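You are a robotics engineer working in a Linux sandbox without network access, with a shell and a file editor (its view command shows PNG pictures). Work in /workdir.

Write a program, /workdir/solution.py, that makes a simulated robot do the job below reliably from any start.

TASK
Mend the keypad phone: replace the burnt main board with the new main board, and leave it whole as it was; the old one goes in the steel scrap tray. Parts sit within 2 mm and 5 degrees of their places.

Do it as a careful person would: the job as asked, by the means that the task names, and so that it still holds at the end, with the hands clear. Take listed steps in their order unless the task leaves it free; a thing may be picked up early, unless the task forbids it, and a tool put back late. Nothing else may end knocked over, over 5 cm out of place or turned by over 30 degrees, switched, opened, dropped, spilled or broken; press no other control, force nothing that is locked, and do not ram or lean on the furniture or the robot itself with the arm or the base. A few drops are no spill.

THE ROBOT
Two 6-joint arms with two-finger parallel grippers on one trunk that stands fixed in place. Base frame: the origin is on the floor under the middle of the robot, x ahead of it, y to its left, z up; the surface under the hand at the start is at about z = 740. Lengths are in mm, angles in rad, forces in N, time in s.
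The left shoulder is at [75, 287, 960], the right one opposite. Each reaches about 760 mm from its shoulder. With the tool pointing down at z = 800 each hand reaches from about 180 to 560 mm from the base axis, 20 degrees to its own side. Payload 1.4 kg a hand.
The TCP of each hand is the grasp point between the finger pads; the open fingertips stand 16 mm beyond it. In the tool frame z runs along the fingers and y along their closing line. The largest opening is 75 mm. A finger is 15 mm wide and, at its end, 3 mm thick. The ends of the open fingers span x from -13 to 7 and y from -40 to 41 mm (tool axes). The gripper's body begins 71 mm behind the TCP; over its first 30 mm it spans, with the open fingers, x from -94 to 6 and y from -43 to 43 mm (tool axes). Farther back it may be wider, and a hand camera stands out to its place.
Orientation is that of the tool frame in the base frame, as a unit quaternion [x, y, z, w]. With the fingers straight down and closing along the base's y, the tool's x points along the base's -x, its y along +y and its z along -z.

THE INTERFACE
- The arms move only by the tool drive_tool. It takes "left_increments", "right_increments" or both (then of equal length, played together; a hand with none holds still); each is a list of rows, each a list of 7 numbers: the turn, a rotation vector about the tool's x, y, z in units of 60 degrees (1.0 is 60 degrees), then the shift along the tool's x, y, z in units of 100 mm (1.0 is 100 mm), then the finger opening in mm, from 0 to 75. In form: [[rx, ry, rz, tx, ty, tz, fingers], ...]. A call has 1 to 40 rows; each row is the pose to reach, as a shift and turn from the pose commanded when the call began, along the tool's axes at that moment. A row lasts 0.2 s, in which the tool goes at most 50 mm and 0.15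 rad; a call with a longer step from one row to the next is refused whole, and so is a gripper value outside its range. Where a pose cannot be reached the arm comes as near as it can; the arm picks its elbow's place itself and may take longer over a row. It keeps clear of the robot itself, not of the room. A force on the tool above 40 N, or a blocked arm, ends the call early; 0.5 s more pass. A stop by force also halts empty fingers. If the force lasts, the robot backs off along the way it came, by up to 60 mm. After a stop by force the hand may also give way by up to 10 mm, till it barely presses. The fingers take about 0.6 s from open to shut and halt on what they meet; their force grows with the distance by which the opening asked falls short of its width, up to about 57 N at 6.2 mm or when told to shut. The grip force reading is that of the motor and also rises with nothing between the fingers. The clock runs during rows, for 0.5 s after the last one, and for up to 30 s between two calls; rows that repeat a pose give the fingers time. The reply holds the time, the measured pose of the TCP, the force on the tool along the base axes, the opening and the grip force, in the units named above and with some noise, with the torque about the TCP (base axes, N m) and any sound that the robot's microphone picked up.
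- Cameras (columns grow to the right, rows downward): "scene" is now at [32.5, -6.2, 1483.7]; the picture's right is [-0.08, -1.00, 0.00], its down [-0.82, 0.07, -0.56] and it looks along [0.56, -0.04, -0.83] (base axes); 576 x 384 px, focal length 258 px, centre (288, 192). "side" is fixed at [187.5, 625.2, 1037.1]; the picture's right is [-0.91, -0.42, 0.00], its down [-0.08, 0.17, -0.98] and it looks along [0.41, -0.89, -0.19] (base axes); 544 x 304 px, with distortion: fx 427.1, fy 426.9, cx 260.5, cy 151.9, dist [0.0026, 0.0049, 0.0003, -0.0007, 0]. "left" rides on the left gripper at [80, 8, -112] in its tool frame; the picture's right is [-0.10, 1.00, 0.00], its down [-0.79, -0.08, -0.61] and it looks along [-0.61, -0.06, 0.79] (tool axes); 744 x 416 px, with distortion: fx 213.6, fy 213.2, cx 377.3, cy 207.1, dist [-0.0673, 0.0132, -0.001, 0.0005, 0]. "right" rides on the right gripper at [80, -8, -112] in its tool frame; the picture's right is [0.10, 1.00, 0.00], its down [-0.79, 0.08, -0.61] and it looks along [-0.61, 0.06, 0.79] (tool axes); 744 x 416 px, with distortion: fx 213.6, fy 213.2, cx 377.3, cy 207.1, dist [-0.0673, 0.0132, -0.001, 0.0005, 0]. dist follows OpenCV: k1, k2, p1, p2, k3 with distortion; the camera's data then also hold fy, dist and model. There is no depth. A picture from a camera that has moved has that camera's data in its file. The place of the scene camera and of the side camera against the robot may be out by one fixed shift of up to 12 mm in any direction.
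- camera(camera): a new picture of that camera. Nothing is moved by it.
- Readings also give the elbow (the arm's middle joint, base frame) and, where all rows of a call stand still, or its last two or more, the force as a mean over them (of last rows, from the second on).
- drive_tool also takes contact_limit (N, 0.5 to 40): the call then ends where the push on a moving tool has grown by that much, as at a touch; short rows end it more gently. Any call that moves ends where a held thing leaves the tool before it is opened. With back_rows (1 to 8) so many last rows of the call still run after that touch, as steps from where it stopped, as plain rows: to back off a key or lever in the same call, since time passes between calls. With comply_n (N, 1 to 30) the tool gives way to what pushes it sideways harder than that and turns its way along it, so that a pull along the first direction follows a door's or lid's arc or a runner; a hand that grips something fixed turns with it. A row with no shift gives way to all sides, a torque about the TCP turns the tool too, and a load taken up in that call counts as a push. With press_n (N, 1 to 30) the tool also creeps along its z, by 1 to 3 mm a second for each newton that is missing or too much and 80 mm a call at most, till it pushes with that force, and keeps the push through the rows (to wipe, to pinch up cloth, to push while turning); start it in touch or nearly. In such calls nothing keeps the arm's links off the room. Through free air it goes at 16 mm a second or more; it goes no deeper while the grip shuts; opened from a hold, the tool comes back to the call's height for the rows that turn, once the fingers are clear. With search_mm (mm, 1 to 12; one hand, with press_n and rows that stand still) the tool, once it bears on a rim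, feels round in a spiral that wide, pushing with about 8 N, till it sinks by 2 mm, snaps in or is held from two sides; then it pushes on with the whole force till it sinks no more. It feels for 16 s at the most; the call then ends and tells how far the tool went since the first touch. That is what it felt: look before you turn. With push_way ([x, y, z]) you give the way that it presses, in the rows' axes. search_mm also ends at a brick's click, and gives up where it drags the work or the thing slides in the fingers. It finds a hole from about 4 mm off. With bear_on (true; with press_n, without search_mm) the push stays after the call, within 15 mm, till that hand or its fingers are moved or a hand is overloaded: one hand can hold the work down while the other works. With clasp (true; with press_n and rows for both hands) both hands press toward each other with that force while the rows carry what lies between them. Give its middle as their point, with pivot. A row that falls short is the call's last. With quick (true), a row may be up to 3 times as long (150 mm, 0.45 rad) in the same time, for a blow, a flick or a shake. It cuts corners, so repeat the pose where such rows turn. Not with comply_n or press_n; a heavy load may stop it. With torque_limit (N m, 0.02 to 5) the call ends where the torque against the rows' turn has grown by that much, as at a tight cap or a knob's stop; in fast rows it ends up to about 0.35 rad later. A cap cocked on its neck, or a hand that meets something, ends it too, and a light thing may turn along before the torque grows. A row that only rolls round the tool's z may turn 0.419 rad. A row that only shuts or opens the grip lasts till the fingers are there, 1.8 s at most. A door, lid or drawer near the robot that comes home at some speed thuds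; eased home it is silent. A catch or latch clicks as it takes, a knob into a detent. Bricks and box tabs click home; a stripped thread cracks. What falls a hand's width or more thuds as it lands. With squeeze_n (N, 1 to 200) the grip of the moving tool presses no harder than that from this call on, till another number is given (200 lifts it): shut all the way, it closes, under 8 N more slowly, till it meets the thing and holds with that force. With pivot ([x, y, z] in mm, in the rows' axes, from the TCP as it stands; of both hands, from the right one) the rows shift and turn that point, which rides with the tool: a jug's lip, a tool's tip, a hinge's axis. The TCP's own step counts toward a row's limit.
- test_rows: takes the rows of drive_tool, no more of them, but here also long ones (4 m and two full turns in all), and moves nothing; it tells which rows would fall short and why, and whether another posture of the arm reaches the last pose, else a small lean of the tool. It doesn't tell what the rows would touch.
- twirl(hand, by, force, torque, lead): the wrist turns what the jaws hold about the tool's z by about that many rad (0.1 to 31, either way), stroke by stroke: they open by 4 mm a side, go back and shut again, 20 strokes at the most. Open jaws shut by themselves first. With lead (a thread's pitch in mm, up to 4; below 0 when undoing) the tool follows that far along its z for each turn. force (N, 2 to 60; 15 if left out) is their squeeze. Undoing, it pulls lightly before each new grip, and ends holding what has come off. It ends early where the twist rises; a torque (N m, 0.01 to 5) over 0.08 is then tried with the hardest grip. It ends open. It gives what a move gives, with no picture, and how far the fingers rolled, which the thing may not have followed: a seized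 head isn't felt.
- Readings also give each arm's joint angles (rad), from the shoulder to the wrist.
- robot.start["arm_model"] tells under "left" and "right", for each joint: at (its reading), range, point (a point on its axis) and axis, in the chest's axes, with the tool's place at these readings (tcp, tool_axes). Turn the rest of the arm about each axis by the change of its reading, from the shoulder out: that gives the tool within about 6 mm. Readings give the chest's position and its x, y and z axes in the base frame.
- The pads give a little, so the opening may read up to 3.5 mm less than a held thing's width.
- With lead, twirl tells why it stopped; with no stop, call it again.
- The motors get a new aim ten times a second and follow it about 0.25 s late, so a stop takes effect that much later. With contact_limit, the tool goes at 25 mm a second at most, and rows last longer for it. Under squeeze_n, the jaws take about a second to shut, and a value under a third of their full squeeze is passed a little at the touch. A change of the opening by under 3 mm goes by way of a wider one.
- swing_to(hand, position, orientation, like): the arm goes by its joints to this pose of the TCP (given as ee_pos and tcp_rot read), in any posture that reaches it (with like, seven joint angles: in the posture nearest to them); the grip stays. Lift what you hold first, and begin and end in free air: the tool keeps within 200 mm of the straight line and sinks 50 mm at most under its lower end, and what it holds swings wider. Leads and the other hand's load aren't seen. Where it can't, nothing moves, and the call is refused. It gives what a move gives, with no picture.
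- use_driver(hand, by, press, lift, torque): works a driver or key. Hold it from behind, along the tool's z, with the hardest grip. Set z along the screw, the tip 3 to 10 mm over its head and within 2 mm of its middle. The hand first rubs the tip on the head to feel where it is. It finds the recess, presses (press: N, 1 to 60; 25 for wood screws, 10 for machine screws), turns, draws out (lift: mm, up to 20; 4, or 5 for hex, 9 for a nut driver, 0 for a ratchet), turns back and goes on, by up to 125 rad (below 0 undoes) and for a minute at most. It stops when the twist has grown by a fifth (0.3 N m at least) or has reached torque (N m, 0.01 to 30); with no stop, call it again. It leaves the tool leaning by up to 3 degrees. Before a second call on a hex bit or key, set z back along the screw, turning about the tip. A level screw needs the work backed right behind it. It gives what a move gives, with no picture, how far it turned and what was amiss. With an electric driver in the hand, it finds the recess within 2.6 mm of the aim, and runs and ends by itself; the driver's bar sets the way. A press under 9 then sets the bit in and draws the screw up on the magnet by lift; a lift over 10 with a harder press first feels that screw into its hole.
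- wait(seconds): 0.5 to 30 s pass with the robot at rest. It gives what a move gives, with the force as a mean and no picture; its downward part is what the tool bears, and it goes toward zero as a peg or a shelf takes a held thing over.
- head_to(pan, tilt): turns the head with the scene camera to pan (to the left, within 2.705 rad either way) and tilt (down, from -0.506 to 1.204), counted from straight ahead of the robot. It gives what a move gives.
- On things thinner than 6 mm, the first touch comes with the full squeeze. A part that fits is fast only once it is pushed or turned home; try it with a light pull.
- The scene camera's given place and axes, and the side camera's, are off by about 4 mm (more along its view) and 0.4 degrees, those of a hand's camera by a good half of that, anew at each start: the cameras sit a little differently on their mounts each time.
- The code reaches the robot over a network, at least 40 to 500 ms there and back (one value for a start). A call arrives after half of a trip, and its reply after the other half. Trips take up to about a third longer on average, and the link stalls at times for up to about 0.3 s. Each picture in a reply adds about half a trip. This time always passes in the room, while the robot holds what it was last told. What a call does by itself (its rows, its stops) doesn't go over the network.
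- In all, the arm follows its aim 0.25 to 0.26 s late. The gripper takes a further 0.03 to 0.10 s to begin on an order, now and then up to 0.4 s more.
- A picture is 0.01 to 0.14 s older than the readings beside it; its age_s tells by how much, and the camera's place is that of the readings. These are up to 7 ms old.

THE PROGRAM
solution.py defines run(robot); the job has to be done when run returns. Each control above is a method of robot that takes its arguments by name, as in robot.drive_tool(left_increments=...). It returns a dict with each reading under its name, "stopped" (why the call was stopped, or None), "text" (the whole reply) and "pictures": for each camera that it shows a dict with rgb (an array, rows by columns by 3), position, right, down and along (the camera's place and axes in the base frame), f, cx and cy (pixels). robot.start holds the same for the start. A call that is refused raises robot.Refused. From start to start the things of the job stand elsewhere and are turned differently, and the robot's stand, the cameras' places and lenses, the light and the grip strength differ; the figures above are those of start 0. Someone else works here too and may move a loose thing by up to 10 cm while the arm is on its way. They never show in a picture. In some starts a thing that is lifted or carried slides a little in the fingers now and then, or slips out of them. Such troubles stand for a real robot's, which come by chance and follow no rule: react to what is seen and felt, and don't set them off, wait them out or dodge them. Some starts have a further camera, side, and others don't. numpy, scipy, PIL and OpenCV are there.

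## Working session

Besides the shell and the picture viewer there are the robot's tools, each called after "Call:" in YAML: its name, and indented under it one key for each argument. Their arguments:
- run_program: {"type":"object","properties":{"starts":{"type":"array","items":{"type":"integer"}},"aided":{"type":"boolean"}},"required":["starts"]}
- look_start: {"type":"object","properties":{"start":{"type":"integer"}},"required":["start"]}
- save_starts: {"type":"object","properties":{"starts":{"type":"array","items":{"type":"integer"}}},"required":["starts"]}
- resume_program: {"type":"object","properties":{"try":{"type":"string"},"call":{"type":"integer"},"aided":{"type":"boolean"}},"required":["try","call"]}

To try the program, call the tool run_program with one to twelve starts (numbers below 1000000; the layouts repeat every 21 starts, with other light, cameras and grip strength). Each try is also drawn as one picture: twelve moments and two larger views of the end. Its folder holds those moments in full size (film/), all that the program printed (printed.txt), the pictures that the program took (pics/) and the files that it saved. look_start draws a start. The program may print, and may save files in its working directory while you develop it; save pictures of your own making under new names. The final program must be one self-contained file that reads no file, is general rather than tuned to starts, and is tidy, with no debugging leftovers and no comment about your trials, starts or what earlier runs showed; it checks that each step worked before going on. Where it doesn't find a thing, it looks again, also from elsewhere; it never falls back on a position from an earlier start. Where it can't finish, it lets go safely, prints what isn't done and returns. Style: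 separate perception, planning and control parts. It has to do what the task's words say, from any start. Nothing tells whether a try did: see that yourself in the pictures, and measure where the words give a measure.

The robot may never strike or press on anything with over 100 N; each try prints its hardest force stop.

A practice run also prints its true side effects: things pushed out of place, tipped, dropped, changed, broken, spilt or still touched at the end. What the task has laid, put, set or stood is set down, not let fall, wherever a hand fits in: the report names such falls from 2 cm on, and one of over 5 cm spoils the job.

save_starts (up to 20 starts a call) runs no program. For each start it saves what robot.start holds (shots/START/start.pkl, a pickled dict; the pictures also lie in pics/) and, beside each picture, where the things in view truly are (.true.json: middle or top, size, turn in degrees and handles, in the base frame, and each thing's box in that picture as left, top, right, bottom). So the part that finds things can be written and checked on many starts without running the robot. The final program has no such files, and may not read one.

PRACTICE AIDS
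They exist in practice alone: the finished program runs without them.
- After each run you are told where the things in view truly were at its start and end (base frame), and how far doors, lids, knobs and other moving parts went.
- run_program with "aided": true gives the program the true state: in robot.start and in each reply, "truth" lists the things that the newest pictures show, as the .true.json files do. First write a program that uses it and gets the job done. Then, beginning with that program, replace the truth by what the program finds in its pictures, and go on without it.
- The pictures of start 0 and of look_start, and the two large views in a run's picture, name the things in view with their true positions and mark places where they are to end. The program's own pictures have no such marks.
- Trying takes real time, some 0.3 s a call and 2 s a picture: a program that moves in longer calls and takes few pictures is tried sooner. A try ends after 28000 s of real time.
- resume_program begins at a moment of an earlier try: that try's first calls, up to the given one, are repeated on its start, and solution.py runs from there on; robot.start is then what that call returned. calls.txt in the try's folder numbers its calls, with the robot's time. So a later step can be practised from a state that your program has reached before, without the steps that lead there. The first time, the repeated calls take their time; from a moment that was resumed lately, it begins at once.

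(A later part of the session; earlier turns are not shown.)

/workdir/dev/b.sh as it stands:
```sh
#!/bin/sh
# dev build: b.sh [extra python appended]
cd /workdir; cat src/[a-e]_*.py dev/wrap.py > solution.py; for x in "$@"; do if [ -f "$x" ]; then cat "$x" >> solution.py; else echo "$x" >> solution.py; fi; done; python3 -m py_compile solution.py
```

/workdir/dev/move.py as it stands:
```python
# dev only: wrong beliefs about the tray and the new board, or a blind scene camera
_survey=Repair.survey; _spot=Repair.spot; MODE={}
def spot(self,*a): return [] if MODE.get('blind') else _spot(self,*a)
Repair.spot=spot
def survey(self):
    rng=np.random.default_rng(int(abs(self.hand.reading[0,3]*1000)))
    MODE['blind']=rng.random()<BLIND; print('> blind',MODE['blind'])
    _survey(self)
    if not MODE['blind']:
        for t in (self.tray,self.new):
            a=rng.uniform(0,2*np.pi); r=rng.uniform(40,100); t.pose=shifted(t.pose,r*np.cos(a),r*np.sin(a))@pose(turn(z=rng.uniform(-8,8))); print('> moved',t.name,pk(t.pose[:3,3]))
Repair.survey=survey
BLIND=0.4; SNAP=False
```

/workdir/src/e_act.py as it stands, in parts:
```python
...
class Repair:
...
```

View /workdir/tmp/m.png

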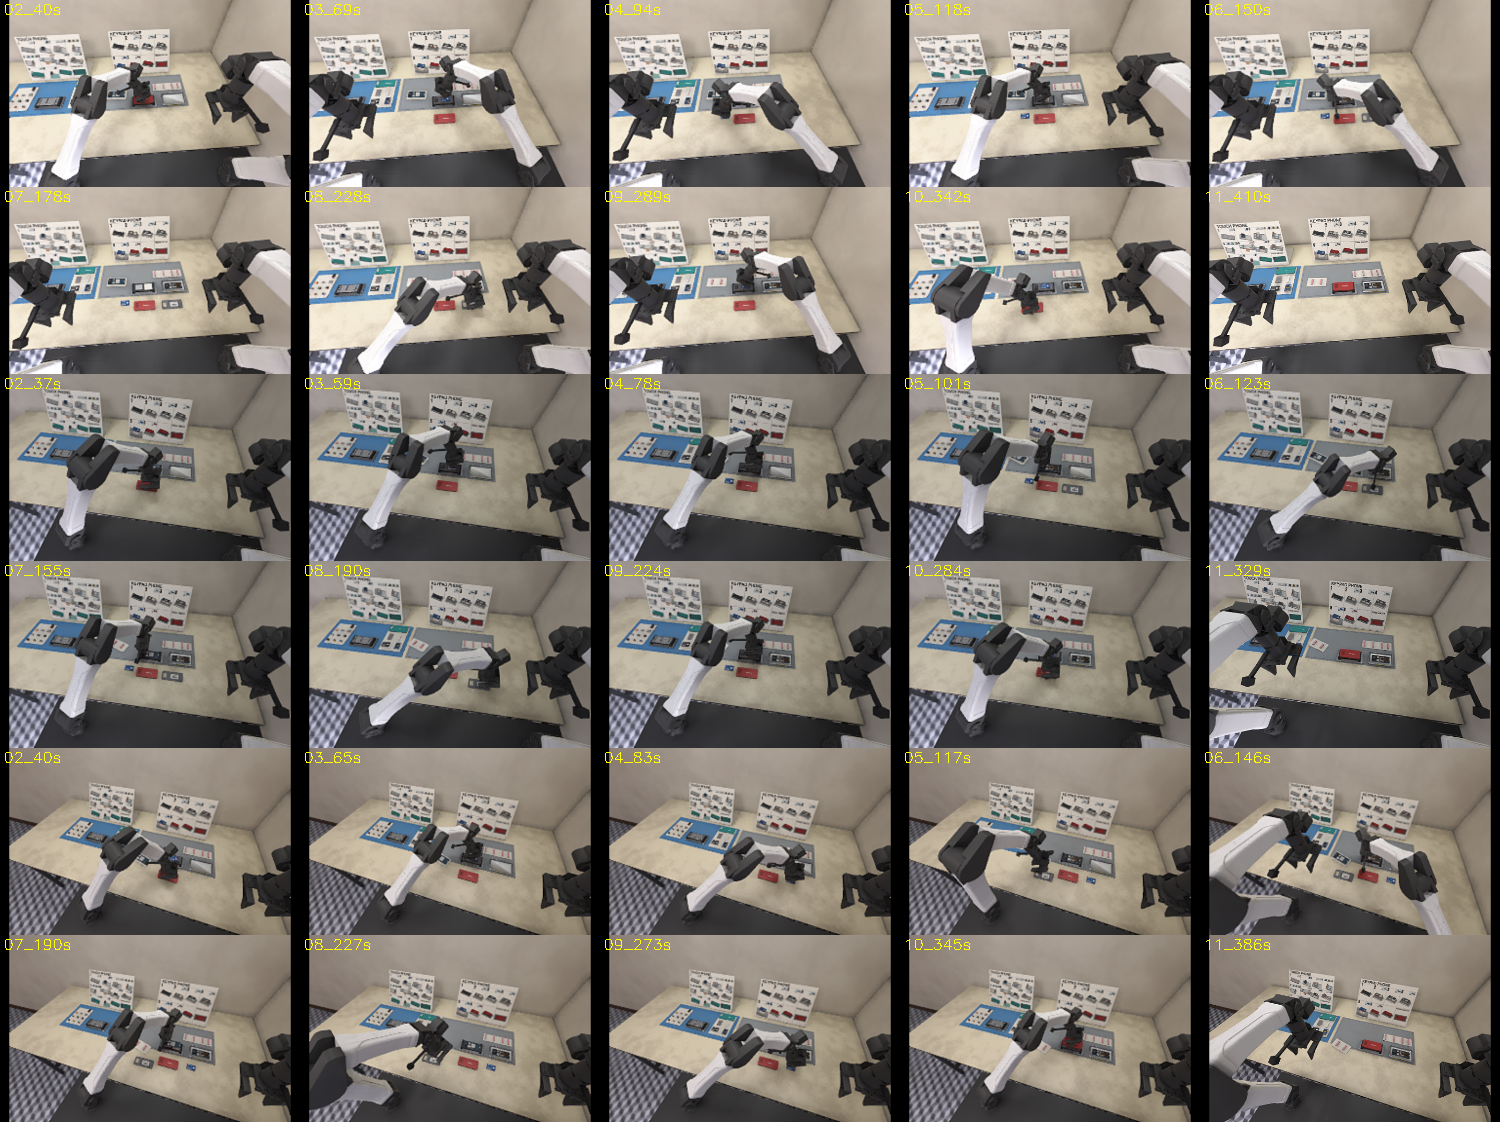

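```bash
cd /workdir && cat > dev/both.py <<'E'
_s2=Repair.survey
def survey(self):
    global DROPS
    one=np.allclose(pickle.load(open('/workdir/shots/1/start.pkl','rb'))['left_ee_pos'],self.robot.start['left_ee_pos'],atol=1.0)
    if one: DROPS=0; _s2(self)
    else: _survey(self)
Repair.survey=survey
E
dev/b.sh dev/move.py dev/drop.py dev/both.py "BLIND=0" "SEED=0" "DROPS=0.5"
```

```text
(no output)
```

Call:
run_program:
  starts: [1,10,4,6,8,12,21,17]
  aided: true

```text
start 1: the program ran to its end; ended at 419 s after 190 calls; force stops 0; side effects: none; picture: runs/031_start1/film.png
truly, at the start (base frame, mm): new main board middle [485.0, 201.0, 758.0], turned -113.0 degrees; front shell middle [507.0, 15.0, 769.0], turned -90.0 degrees; red back cover middle [507.0, 15.0, 776.0], turned -90.0 degrees; scrap top [512.0, -180.0, 746.0], turned -90.0 degrees; parts stand middle [485.0, 201.0, 748.0], turned -113.0 degrees; steel scrap tray middle [512.0, -180.0, 751.0], turned -90.0 degrees; blue main board middle [538.0, 377.0, 755.0], turned -90.0 degrees
truly, at the end (base frame, mm): new main board middle [507.0, 15.0, 775.0], turned -90.0 degrees; front shell middle [507.0, 15.0, 769.0], turned -90.0 degrees; red back cover middle [507.0, 15.0, 776.0], turned -90.0 degrees; burnt main board middle [517.0, -181.0, 750.0], turned -92.0 degrees; scrap top [512.0, -180.0, 746.0], turned -90.0 degrees; parts stand middle [485.0, 201.0, 748.0], turned -113.0 degrees; steel scrap tray middle [512.0, -180.0, 751.0], turned -90.0 degrees; blue main board middle [538.0, 377.0, 755.0], turned -90.0 degrees; black phone battery middle [538.0, 459.0, 757.0], turned -90.0 degrees
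> blind False
> moved scrap tray [ 496.5 -120.6 746.0]
> moved new board [420.7 233.8 754.0]
Setback: the scrap tray is not seen where it should be.
Setback: the new board is not seen where it should be.
END t 418.7 calls 190 pics 60 real 601 cpu 64

start 10: the program ran to its end; ended at 836 s after 334 calls; force stops 0; side effects: none; picture: runs/031_start10/film.png
truly, at the start (base frame, mm): new main board middle [574.0, 290.0, 758.0], turned -66.0 degrees; front shell middle [507.0, 65.0, 769.0], turned -90.0 degrees; red back cover middle [507.0, 65.0, 776.0], turned -90.0 degrees; scrap top [512.0, -130.0, 746.0], turned -90.0 degrees; steel scrap tray middle [512.0, -130.0, 751.0], turned -90.0 degrees; parts stand middle [574.0, 290.0, 748.0], turned -66.0 degrees; parts stand middle [625.0, -105.0, 748.0], turned -90.0 degrees; blue main board middle [538.0, 427.0, 755.0], turned -90.0 degrees
truly, at the end (base frame, mm): new main board middle [574.0, 290.0, 758.0], turned -66.0 degrees; blue phone battery middle [400.0, -75.0, 743.0], turned -90.0 degrees; front shell middle [507.0, 65.0, 769.0], turned -90.0 degrees; grey middle frame middle [460.0, 107.0, 761.0], turned -92.0 degrees; red back cover middle [378.0, 66.0, 746.0], turned -90.0 degrees; burnt main board middle [507.0, 65.0, 775.0], turned -90.0 degrees; scrap top [512.0, -130.0, 746.0], turned -90.0 degrees; steel scrap tray middle [512.0, -130.0, 751.0], turned -90.0 degrees; blue main board middle [538.0, 427.0, 755.0], turned -90.0 degrees; parts stand middle [574.0, 290.0, 748.0], turned -66.0 degrees; black phone battery middle [538.0, 509.0, 757.0], turned -90.0 degrees
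> drop battery travel 0.73 [431.6 -29.1 790.4]
Setback: the battery left the fingers.
> drop middle frame travel 0.29 [477.2 106.5 792.2]
Setback: the middle frame left the fingers.
Setback: the fingers do not settle round the middle frame.
Setback: the middle frame is not seen where it should be.
Setback: the middle frame is not seen where it should be.
Setback: the middle frame is not seen where it should be.
Setback: the middle frame is not seen where it should be.
Setback: the middle frame is not seen where it should be.
Setback: the middle frame is not seen where it should be.
Setback: the middle frame is not seen where it should be.
Setback: the fingers do not settle round the middle frame.
STOPPED Stuck('the middle frame could not be handled')
END t 835.6 calls 334 pics 111 real 1081 cpu 200

start 4: the program ran to its end; ended at 838 s after 299 calls; force stops 0; side effects: none; picture: runs/031_start4/film.png
truly, at the start (base frame, mm): new main board middle [584.0, 199.0, 758.0], turned -73.0 degrees; front shell middle [507.0, 15.0, 769.0], turned -90.0 degrees; red back cover middle [507.0, 15.0, 776.0], turned -90.0 degrees; scrap top [512.0, -180.0, 746.0], turned -90.0 degrees; steel scrap tray middle [512.0, -180.0, 751.0], turned -90.0 degrees; parts stand middle [584.0, 199.0, 748.0], turned -73.0 degrees; parts stand middle [625.0, -155.0, 748.0], turned -90.0 degrees; blue main board middle [538.0, 377.0, 755.0], turned -90.0 degrees; black phone battery middle [538.0, 459.0, 757.0], turned -90.0 degrees; white speaker cover middle [612.0, 389.0, 752.0], turned -90.0 degrees
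truly, at the end (base frame, mm): new main board middle [584.0, 199.0, 758.0], turned -73.0 degrees; blue phone battery middle [401.0, -98.0, 743.0], turned -90.0 degrees; front shell middle [507.0, 15.0, 769.0], turned -90.0 degrees; grey middle frame middle [456.0, 70.0, 760.0], turned -90.0 degrees; red back cover middle [383.0, 49.0, 746.0], turned -90.0 degrees; burnt main board middle [507.0, 15.0, 775.0], turned -90.0 degrees; scrap top [512.0, -180.0, 746.0], turned -90.0 degrees; steel scrap tray middle [512.0, -180.0, 751.0], turned -90.0 degrees; blue main board middle [538.0, 377.0, 755.0], turned -90.0 degrees; black phone battery middle [538.0, 459.0, 757.0], turned -90.0 degrees
> drop middle frame travel 0.33 [470.5 80.5 793.6]
Setback: the middle frame left the fingers.
Setback: the fingers do not settle round the middle frame.
Setback: the fingers do not settle round the middle frame.
Setback: the fingers do not settle round the middle frame.
Setback: the middle frame is not seen where it should be.
Setback: the fingers do not settle round the middle frame.
Setback: the middle frame is not seen where it should be.
Setback: the middle frame is not seen where it should be.
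Setback: the middle frame is not seen where it should be.
Setback: the middle frame is not seen where it should be.
STOPPED Stuck('the middle frame could not be handled')
END t 837.7 calls 299 pics 79 real 892 cpu 102

start 6: the program ran to its end; ended at 513 s after 227 calls; force stops 0; side effects: none; picture: runs/031_start6/film.png
truly, at the start (base frame, mm): new main board middle [460.0, 221.0, 758.0], turned -108.0 degrees; front shell middle [507.0, 15.0, 769.0], turned -90.0 degrees; red back cover middle [507.0, 15.0, 776.0], turned -90.0 degrees; scrap top [512.0, -180.0, 746.0], turned -90.0 degrees; steel scrap tray middle [512.0, -180.0, 751.0], turned -90.0 degrees; parts stand middle [460.0, 221.0, 748.0], turned -108.0 degrees; parts stand middle [625.0, -155.0, 748.0], turned -90.0 degrees; blue main board middle [538.0, 377.0, 755.0], turned -90.0 degrees
truly, at the end (base frame, mm): new main board middle [507.0, 15.0, 775.0], turned -90.0 degrees; blue phone battery middle [399.0, -122.0, 743.0], turned -91.0 degrees; front shell middle [507.0, 15.0, 769.0], turned -90.0 degrees; grey middle frame middle [456.0, 46.0, 760.0], turned -94.0 degrees; red back cover middle [379.0, 14.0, 746.0], turned -90.0 degrees; burnt main board middle [518.0, -181.0, 750.0], turned -91.0 degrees; scrap top [513.0, -180.0, 746.0], turned -90.0 degrees; steel scrap tray middle [513.0, -180.0, 751.0], turned -90.0 degrees; parts stand middle [625.0, -155.0, 748.0], turned -90.0 degrees; parts stand middle [460.0, 221.0, 748.0], turned -108.0 degrees; leaflet middle [871.0, -3.0, 873.0], turned -92.0 degrees; blue main board middle [538.0, 377.0, 755.0], turned -90.0 degrees; black phone battery middle [538.0, 459.0, 757.0], turned -90.0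 degrees
> drop battery travel 0.62 [451.2 -64.0 790.6]
Setback: the battery left the fingers.
> drop middle frame travel 0.73 [477.9 55.8 800.9]
Setback: the middle frame left the fingers.
Setback: the middle frame is not seen where it should be.
Setback: the middle frame is not seen where it should be.
Setback: the middle frame is not seen where it should be.
Setback: the middle frame is not seen where it should be.
Setback: the right hand cannot reach so far.
Setback: the right hand cannot reach so far.
Setback: the right hand cannot reach so far.
Setback: the right hand cannot reach so far.
Setback: the right hand cannot reach so far.
STOPPED Stuck('the middle frame could not be handled')
The right hand is not back at rest: the right hand cannot reach so far.
END t 513.0 calls 227 pics 69 real 690 cpu 103

start 8: the program ran to its end; ended at 385 s after 192 calls; force stops 0; side effects: none; picture: runs/031_start8/film.png
truly, at the start (base frame, mm): new main board middle [465.0, 322.0, 758.0], turned -94.0 degrees; front shell middle [507.0, 115.0, 769.0], turned -90.0 degrees; red back cover middle [507.0, 115.0, 776.0], turned -90.0 degrees; scrap top [512.0, -80.0, 746.0], turned -90.0 degrees; parts stand middle [465.0, 322.0, 748.0], turned -94.0 degrees; steel scrap tray middle [512.0, -80.0, 751.0], turned -90.0 degrees; blue main board middle [538.0, 477.0, 755.0], turned -90.0 degrees; parts stand middle [625.0, -55.0, 748.0], turned -90.0 degrees
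truly, at the end (base frame, mm): new main board middle [507.0, 115.0, 775.0], turned -90.0 degrees; front shell middle [507.0, 115.0, 769.0], turned -90.0 degrees; red back cover middle [507.0, 115.0, 776.0], turned -90.0 degrees; burnt main board middle [516.0, -84.0, 750.0], turned -91.0 degrees; scrap top [512.0, -80.0, 746.0], turned -90.0 degrees; parts stand middle [465.0, 322.0, 748.0], turned -94.0 degrees; steel scrap tray middle [512.0, -80.0, 751.0], turned -90.0 degrees
> drop back cover travel 0.54 [469.4 114.2 793.6]
Setback: the back cover left the fingers.
> drop new board lift 0.20 [490.4 323.8 764.7]
Setback: the new board left the fingers.
END t 385.3 calls 192 pics 63 real 564 cpu 55

start 12: the program ran to its end; ended at 1322 s after 441 calls; force stops 0; side effects: none; picture: runs/031_start12/film.png
truly, at the start (base frame, mm): new main board middle [609.0, 240.0, 758.0], turned -96.0 degrees; front shell middle [507.0, 65.0, 769.0], turned -90.0 degrees; red back cover middle [507.0, 65.0, 776.0], turned -90.0 degrees; scrap top [512.0, -130.0, 746.0], turned -90.0 degrees; steel scrap tray middle [512.0, -130.0, 751.0], turned -90.0 degrees; parts stand middle [609.0, 240.0, 748.0], turned -96.0 degrees; blue main board middle [538.0, 427.0, 755.0], turned -90.0 degrees; black phone battery middle [538.0, 509.0, 757.0], turned -90.0 degrees; white speaker cover middle [612.0, 439.0, 752.0], turned -90.0 degrees; parts stand middle [610.0, 475.0, 748.0], turned -90.0 degrees; parts stand middle [625.0, -105.0, 748.0], turned -90.0 degrees
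truly, at the end (base frame, mm): new main board middle [609.0, 240.0, 758.0], turned -96.0 degrees; blue phone battery middle [399.0, -56.0, 743.0], turned -90.0 degrees; front shell middle [507.0, 65.0, 769.0], turned -90.0 degrees; grey middle frame middle [388.0, 234.0, 744.0], turned -90.0 degrees; red back cover middle [387.0, 85.0, 746.0], turned -90.0 degrees; burnt main board middle [509.0, -60.0, 765.0], turned -90.0 degrees; scrap top [512.0, -130.0, 746.0], turned -90.0 degrees; blue main board middle [538.0, 427.0, 755.0], turned -90.0 degrees; steel scrap tray middle [512.0, -130.0, 751.0], turned -90.0 degrees
> drop burnt board travel 0.60 [518.8 -51.7 796.1]
Setback: the burnt board left the fingers.
Setback: the burnt board is not seen where it should be.
Setback: the fingers do not settle round the burnt board.
Setback: the fingers do not settle round the burnt board.
Setback: the fingers do not settle round the burnt board.
Setback: the fingers do not settle round the burnt board.
Setback: the fingers do not settle round the burnt board.
Setback: the fingers do not settle round the burnt board.
Setback: the fingers do not settle round the burnt board.
Setback: the fingers do not settle round the burnt board.
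STOPPED Stuck('the burnt board could not be handled')
END t 1321.9 calls 441 pics 103 real 1488 cpu 107

start 21: the program ran to its end; ended at 396 s after 175 calls; force stops 0; side effects: none; picture: runs/031_start21/film.png
truly, at the start (base frame, mm): new main board middle [559.0, 146.0, 758.0], turned -93.0 degrees; front shell middle [507.0, -85.0, 769.0], turned -90.0 degrees; red back cover middle [507.0, -85.0, 776.0], turned -90.0 degrees; scrap top [512.0, -280.0, 746.0], turned -90.0 degrees; steel scrap tray middle [512.0, -280.0, 751.0], turned -90.0 degrees; parts stand middle [559.0, 146.0, 748.0], turned -93.0 degrees; parts stand middle [625.0, -255.0, 748.0], turned -90.0 degrees; blue main board middle [538.0, 277.0, 755.0], turned -90.0 degrees
truly, at the end (base frame, mm): new main board middle [559.0, 146.0, 758.0], turned -93.0 degrees; blue phone battery middle [399.0, -227.0, 743.0], turned -90.0 degrees; front shell middle [507.0, -85.0, 769.0], turned -90.0 degrees; grey middle frame middle [457.0, -25.0, 760.0], turned -91.0 degrees; red back cover middle [380.0, -85.0, 746.0], turned -90.0 degrees; burnt main board middle [507.0, -85.0, 775.0], turned -90.0 degrees; scrap top [512.0, -280.0, 746.0], turned -90.0 degrees; steel scrap tray middle [512.0, -280.0, 751.0], turned -90.0 degrees; blue main board middle [538.0, 277.0, 755.0], turned -90.0 degrees; black phone battery middle [538.0, 359.0, 757.0], turned -90.0 degrees; parts stand middle [559.0, 146.0, 748.0], turned -93.0 degrees; phone frame middle [545.0, 525.0, 765.0], turned -90.0 degrees
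> drop middle frame travel 0.38 [467.8 -24.1 792.2]
Setback: the middle frame left the fingers.
Setback: the middle frame is not seen where it should be.
Setback: the fingers missed the middle frame.
Setback: the middle frame is not seen where it should be.
Setback: the middle frame is not seen where it should be.
Setback: the middle frame is not seen where it should be.
STOPPED Stuck('the middle frame is not to be found')
END t 396.2 calls 175 pics 61 real 553 cpu 113

start 17: the program ran to its end; ended at 1329 s after 425 calls; force stops 0; side effects: none; picture: runs/031_start17/film.png
truly, at the start (base frame, mm): new main board middle [549.0, 209.0, 758.0], turned -117.0 degrees; front shell middle [507.0, 15.0, 769.0], turned -90.0 degrees; red back cover middle [507.0, 15.0, 776.0], turned -90.0 degrees; scrap top [512.0, -180.0, 746.0], turned -90.0 degrees; steel scrap tray middle [512.0, -180.0, 751.0], turned -90.0 degrees; parts stand middle [625.0, -155.0, 748.0], turned -90.0 degrees; parts stand middle [549.0, 209.0, 748.0], turned -117.0 degrees
truly, at the end (base frame, mm): new main board middle [549.0, 209.0, 758.0], turned -117.0 degrees; blue phone battery middle [507.0, 3.0, 777.0], turned -90.0 degrees; front shell middle [507.0, 15.0, 769.0], turned -90.0 degrees; grey middle frame middle [507.0, 15.0, 775.0], turned -90.0 degrees; red back cover middle [428.0, 17.0, 746.0], turned -90.0 degrees; burnt main board middle [507.0, 15.0, 775.0], turned -90.0 degrees; scrap top [512.0, -180.0, 746.0], turned -90.0 degrees; steel scrap tray middle [512.0, -180.0, 751.0], turned -90.0 degrees; blue main board middle [538.0, 377.0, 755.0], turned -90.0 degrees; parts stand middle [549.0, 209.0, 748.0], turned -117.0 degrees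; black phone battery middle [538.0, 459.0, 757.0], turned -90.0 degrees
> drop back cover travel 0.54 [453.1 19.0 789.6]
Setback: the back cover left the fingers.
Setback: the fingers do not settle round the back cover.
Setback: the fingers do not settle round the back cover.
Setback: the fingers do not settle round the back cover.
Setback: the fingers do not settle round the back cover.
Setback: the fingers do not settle round the back cover.
Setback: the fingers do not settle round the back cover.
Setback: the fingers do not settle round the back cover.
Setback: the fingers do not settle round the back cover.
Setback: the fingers do not settle round the back cover.
STOPPED Stuck('the back cover could not be handled')
END t 1328.5 calls 425 pics 95 real 1275 cpu 56
```

```bash
cd /workdir; ls; wc -l src/*.py; ls runs | tail -30
```

```text
__pycache__
dev
pics
runs
shots
solution.py
src
src_v1
src_v2
start0
tmp
   89 src/a_geo.py
  213 src/b_shapes.py
  220 src/c_see.py
  161 src/d_plan.py
  523 src/e_act.py
 1206 total
028_start418439
028_start467586
028_start505680
028_start745617
028_start812440
028_start857859
028_start936384
028_start938156
029_start0
029_start1
029_start12
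029_start15
029_start3
029_start5
029_start7
029_start9
030_start0
030_start1
030_start12
030_start2
030_start8
030_start9
031_start1
031_start10
031_start12
031_start17
031_start21
031_start4
031_start6
031_start8
```

```bash
cd /workdir; cat src/a_geo.py src/b_shapes.py
```

```text
"""Mends the keypad phone: its burnt main board is exchanged for the new one.

The back cover, the battery and the middle frame come off and are laid on the free table, the burnt
board goes into the scrap tray, and the phone is built up again round the new board.

The arms are soft and their readings are off, so all fine work is steered by the hand cameras: edge
models of the jig and of the parts are fitted to the pictures. Lengths are in mm and angles in
degrees, but for joint angles (rad). A pose is a 4 x 4 matrix.
"""
import re
from contextlib import suppress
from dataclasses import dataclass, replace

import cv2
import numpy as np
from scipy.spatial.transform import Rotation

# ======================================================================================
# Geometry
# ======================================================================================

UP = np.array([0.0, 0.0, 1.0])


def pose(rotation=np.eye(3), position=(0, 0, 0)):
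    matrix = np.eye(4)
    matrix[:3, :3], matrix[:3, 3] = rotation, position
    return matrix


def turn(x=0.0, y=0.0, z=0.0):
    """The rotation matrix of a rotation vector."""
    return cv2.Rodrigues(np.radians([float(x), float(y), float(z)]))[0]


def turn_of(rotation):
    """The rotation vector of a rotation matrix."""
    return np.degrees(Rotation.from_matrix(rotation).as_rotvec())


def inverse(matrix):
    back = matrix[:3, :3].T
    return pose(back, -back @ matrix[:3, 3])


def apply(matrix, points):
    return np.asarray(points, float) @ matrix[:3, :3].T + matrix[:3, 3]


def twist(vector):
    """The pose of a shift and a rotation vector, six numbers in all."""
    return pose(turn(*vector[3:]), vector[:3])


def twist_of(matrix):
    return np.r_[matrix[:3, 3], turn_of(matrix[:3, :3])]


def shifted(matrix, x=0.0, y=0.0, z=0.0):
    return pose(position=(x, y, z)) @ matrix


def yaw_of(matrix):
    return np.degrees(np.arctan2(matrix[1, 0], matrix[0, 0]))


def tilt_of(matrix):
    return np.degrees(np.arccos(np.clip(matrix[2, 2], -1, 1)))


def level(x, y, z, yaw):
    return pose(turn(z=yaw), (x, y, z))


def between(start, end, share):
    swing = turn_of(end[:3, :3] @ start[:3, :3].T)
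    return pose(turn(*swing * share) @ start[:3, :3], start[:3, 3] + share * (end[:3, 3] - start[:3, 3]))


def gap(first, second):
    """The distance and the angle between two poses."""
    step = twist_of(inverse(first) @ second)
    return np.linalg.norm(step[:3]), np.linalg.norm(step[3:])


def unit(vectors):
    return vectors / (np.linalg.norm(vectors, axis=-1, keepdims=True) + 1e-9)


# ======================================================================================
# What the things look like
#
# The phone's frame has its origin in the middle of the front shell's inner face, x along the
# phone away from the speaker, and z up. A part's own frame is the phone's when it is in its seat.
# ======================================================================================

# How the colour on the inner side of an edge differs from that on the outer side.
ANY, LIGHT, DARK = (0, 0, 0), (1 / 3, 1 / 3, 1 / 3), (-1 / 3, -1 / 3, -1 / 3)
RED, BLUE, YELLOW, REDDER = (1, -0.5, -0.5), (-1, 0, 1), (0.5, 0.5, -1), (1, 0, 0)


class Edges:
    """Points on edges, each with its tangent, its way outward, a direction that has to face the camera, and a colour."""

    def __init__(self, data):
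        self.data = data
        self.place, self.tangent, self.outward, self.facing, self.colour = data.transpose(1, 0, 2)

    @classmethod
    def of(cls, *columns):
        return cls(np.stack(np.broadcast_arrays(*[np.asarray(column, float) for column in columns]), 1))

    def __len__(self):
        return len(self.data)

    def __getitem__(self, chosen):
        return Edges(self.data[chosen])

    def __add__(self, other):
        return Edges(np.concatenate([self.data, other.data]))

    def mirrored(self, axis):
        """These edges together with their mirror image."""
        image = self.data.copy()
        image[:, :4, axis] *= -1
        return self + Edges(image)


def line(start, end, count, outward, facing, colour):
    start, end = np.array(start, float), np.array(end, float)
    shares = (np.arange(count)[:, None] + 0.5) / count
    return Edges.of(start + shares * (end - start), unit(end - start), outward, facing, colour)


def rounded(length, width, radius, counts, middle=(0, 0)):
    """Points and normals round a rounded rectangle; counts are for an end, a side and a corner."""
    points, normals = [], []
    for k in range(4):
        normal = np.array([np.cos(k * np.pi / 2), np.sin(k * np.pi / 2)])
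        along = np.array([-normal[1], normal[0]])
        depth, half = (length / 2, width / 2) if k % 2 == 0 else (width / 2, length / 2)
        for i in range(counts[k % 2]):
            points.append(normal * depth + along * (half - radius) * ((2 * i + 1) / counts[k % 2] - 1))
            normals.append(normal)
        for i in range(counts[2]):
            angle = (i + 0.5) / counts[2] * np.pi / 2
            normals.append(normal * np.cos(angle) + along * np.sin(angle))
            points.append(normal * (depth - radius) + along * (half - radius) + normals[-1] * radius)
    return np.array(points) + middle, np.array(normals)


def rectangle(x0, x1, y0, y1, ends, sides):
    return rounded(x1 - x0, y1 - y0, 0.3, (ends, sides, 0), ((x0 + x1) / 2, (y0 + y1) / 2))


def circle(x, radius):
    return rounded(2 * radius, 2 * radius, radius, (0, 0, 4), (x, 0))


def polygon(corners, count):
    corners = np.array(corners, float)
    sides = np.roll(corners, -1, 0) - corners
    points = corners[:, None] + np.linspace(0.15, 0.85, count)[:, None] * sides[:, None]
    return points.reshape(-1, 2), np.repeat(unit(sides[:, ::-1] * (1, -1)), count, 0)


def loop(outline, z, colour, stretch="all"):
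    """A level outline at height z: all of it, or the stretch that is "near" to or "far" from the camera."""
    points, normals = (np.c_[column, np.zeros(len(column))] for column in outline)
    facing = {"all": UP, "near": normals, "far": -normals}[stretch]
    return Edges.of(points + z * UP, np.cross(UP, normals), normals, facing, colour)


def prism(outline, bottom, top, colour):
    """The silhouette of an upright prism."""
    return loop(outline, top, colour, "far") + loop(outline, bottom, colour, "near")


def block(x0, x1, y0, y1, z0, z1):
    """A solid that hides what lies behind it: its pose and two opposite corners."""
    return np.eye(4), np.array([x0, y0, z0], float), np.array([x1, y1, z1], float)


def slab(x, y, z0, z1):
    """Solids for a plate with round corners."""
    return [block(-x, x, 6 - y, y - 6, z0, z1), block(6 - x, x - 6, -y, y, z0, z1)]


def placed(matrix, solids):
    return [(matrix @ own, low, high) for own, low, high in solids]


def jig_edges():
    x, y, inner, foot, top = 70.3, 33.3, 55.6, -22.0, -0.9
    quarter = (line((x, 0, foot), (x, y, foot), 12, -UP, (1, 0, 0), DARK)
               + line((x, 0, top), (x, y, top), 8, (1, 0, 0), (1, 0, 0), LIGHT)
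               + line((x, 0, top), (x, y, top), 12, (1, 0, 0), (-1, 0, 0), DARK)
               + line((x, y, foot + 1), (x, y, top - 1), 8, (0, 1, 0), (0, -1, 0), DARK)
               + line((x, y, foot + 1), (x, y, top - 1), 8, (1, 0, 0), (-1, 0, 0), DARK)
               + line((inner, y, foot), (x, y, foot), 7, -UP, (0, 1, 0), DARK)
               + line((inner, y, top), (x, y, top), 6, (0, 1, 0), (0, -1, 0), DARK)
               + line((inner, 25.2, foot), (inner, y, foot), 4, -UP, (-1, 0, 0), DARK)
               + line((0, 23.3, foot), (50, 23.3, foot), 10, -UP, (0, 1, 0), DARK))
    return (quarter.mirrored(0).mirrored(1)
            + loop(rounded(168.8, 82.8, 5.8, (10, 18, 2)), -22.1, ANY, "far")
            + loop(rounded(168.8, 82.8, 5.8, (16, 28, 2)), -23.2, LIGHT, "near"))


def cover_edges():
    edges = prism(rounded(127.5, 59.2, 9.1, (16, 30, 5)), -0.3, 10.8, RED)
    for k in range(6):
        edges += loop(rounded(17.3, 2.2, 1.09, (0, 3, 1), (-43.8, (k - 2.5) * 4.97)), 11.0, DARK)
    return edges


def battery_edges():
    return (prism(rectangle(-14.0, 37.9, -16.7, 16.7, 12, 16), 4.4, 9.6, BLUE)
            + loop(polygon([(22.1, -7.2), (35.7, 0), (22.1, 7.2)], 6), 9.6, REDDER)
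            + loop(rectangle(-9.3, 14.7, -13.7, -7.2, 3, 9), 9.6, REDDER))


def frame_marks():
    """The label in the battery's bay, the speaker's window, and the shaded faces of the walls that run across."""
    edges = (loop(rectangle(-11.1, 34.8, -14.0, 14.0, 12, 16), 4.25, LIGHT)
             + loop(rectangle(-53.9, -33.9, -13.9, 13.9, 10, 8), 4.4, ANY))
    for x, z, facing, outward in ((-18, 4.25, -1, -1), (-18, 8.7, -1, 1), (-15, 4.25, 1, -1), (-15, 8.7, 1, 1), (39, 8.7, -1, 1),
                                  (41.8, 4.25, 1, -1), (41.8, 8.7, 1, 1), (-60.1, 5.4, -1, -1), (60, 5.4, 1, -1)):
        edges += line((x, -17, z), (x, 17, z), 10, outward * UP, (facing, 0, 0), DARK)
    return edges


def frame_edges():
    return prism(rounded(124.0, 56.0, 7.5, (14, 28, 5)), 0.4, 5.4, ANY) + frame_marks()


def speaker_edges():
    box = rectangle(-52.9, -35.3, -13.3, 13.3, 8, 6)
    return (loop(box, 8.7, ANY) + loop(box, 1.35, ANY, "near")
            + loop(circle(-44.0, 5.9), 8.7, DARK) + loop(circle(-44.0, 7.5), 8.7, LIGHT))


def board_edges():
    return (prism(rounded(114.2, 49.5, 4.5, (12, 22, 2)), 0.0, 1.35, BLUE) + speaker_edges()
            + loop(rectangle(-24.1, -12.1, 5.8, 17.95, 6, 6), 2.3, LIGHT)
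            + loop(rectangle(-26.25, -10.15, -19.55, -4.5, 7, 7), 2.5, LIGHT)
            + loop(rectangle(-5.25, 21.1, -15.1, 15.1, 12, 11), 2.8, LIGHT)
            + loop(rectangle(49.85, 55.7, -4.05, 4.05, 5, 4), 2.65, LIGHT))


def tray_edges():
    """The tray's own frame lies in the middle of its floor."""
    return (loop(rounded(145, 85, 11, (12, 20, 2)), 13.5, DARK)
            + loop(rounded(135, 77, 6, (12, 20, 1)), 3.0, LIGHT, "far")
            + loop(rounded(149, 89, 13, (8, 14, 1)), 13.5, LIGHT, "far")
            + loop(rounded(148, 88, 13, (8, 14, 1)), -2.0, LIGHT, "near"))


def finger_edges(opening):
    a, b, c, d, e, f = np.array([(5.1, 0.4, 15.6), (-7.1, 0.1, 13.8), (-48.6, 2.0, -34.1),
                                 (6.0, 2.9, 15.1), (6.2, 7.6, -12.4), (6.5, 19.4, -41.4)]) + (0, opening / 2, 0)
    inward, outward, always = (0, -1, 0), (0, 1, 0), (0, 0, 0)
    return (line(a, b, 5, inward, always, DARK) + line(b, c, 16, inward, always, DARK)[:13]
            + line(d, e, 12, outward, always, DARK) + line(e, f, 16, outward, always, DARK)
            + line(a, d, 3, (0.6, 0, 0.8), always, DARK)).mirrored(1)


def gripper_hulls(opening):
    """Convex hulls of the two fingers and the gripper's body, in the tool frame."""
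    finger = np.array([(5.1, 0.2, 15.6), (-7.1, 0, 13.8), (-49, 1, -34), (8, 0, -65), (6, 2.9, 15.1),
                       (6.2, 7.6, -12.4), (6.5, 19.4, -41.4), (8, 22, -70), (-50, 20, -55)]) + (0, opening / 2, 0)
    body = [(x, y, z) for x in (8, -90) for y in (-46, 46) for z in (-62, -100)] + [(-15, 0, -175)]
    return finger, finger * (1, -1, 1), body


@dataclass(eq=False)
class Shape:
    edges: Edges
    solids: list     # its parts that can hide its own edges
    bulk: list       # all of it, as it hides other things
    half: tuple      # half its length and width
    bottom: float
    face: float      # the height of most of its edges
    least: float     # the least score that is believed where the thing is expected
    sure: float      # the same for a search
    marks: Edges = None   # the edges that stand out when it is in its seat, if not all do


JIG_SOLIDS = ([block(57, 69.5, -32.6, 32.6, -21, -2), block(-69.5, -57, -32.6, 32.6, -21, -2),
               block(-64, 64, -22, 22, -21, -4), block(-82, 82, -40.5, 40.5, -27, -23.6)] + slab(63, 29.5, -3.5, -0.5))
FRAME_WALLS = ([block(x - 1.3, x + 1.3, -19.5, 19.5, 4.5, 8.5) for x in (-16.5, 40.4)]
               + [block(x - 1.2, x + 1.2, -19, 19, 5.2, 9.3) for x in (-58.5, 58.5)]
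               + [block(x - 7, x + 7, y - 1.2, y + 1.2, 5.2, 9.3) for x in (-48, 48) for y in (-25, 25)])
SPEAKER = [block(-51.5, -35.5, -12, 12, 1.5, 8.6)]

JIG = Shape(jig_edges(), JIG_SOLIDS, JIG_SOLIDS, (85, 42), -30.0, -10.0, 0.45, 0.55)
TRAY = Shape(tray_edges(), [], [], (75, 45), -4.0, 11.0, 0.5, 0.48)
COVER = Shape(cover_edges(), [], slab(65, 31, 0, 11), (64, 30), 0.0, 10.0, 0.65, 0.75)
BATTERY = Shape(battery_edges(), [], [block(-15.5, 39.5, -18, 18, 4.4, 10)], (39, 17), 4.4, 9.0, 0.62, 0.72)
FRAME = Shape(frame_edges(), FRAME_WALLS, slab(63, 29, 0.4, 5.4) + FRAME_WALLS, (62, 28), 0.4, 4.0, 0.45, 0.55, frame_marks())
BOARD = Shape(board_edges(), SPEAKER, slab(58, 26, 0, 2.5) + SPEAKER, (57, 25), 0.0, 2.0, 0.38, 0.48, speaker_edges())
```

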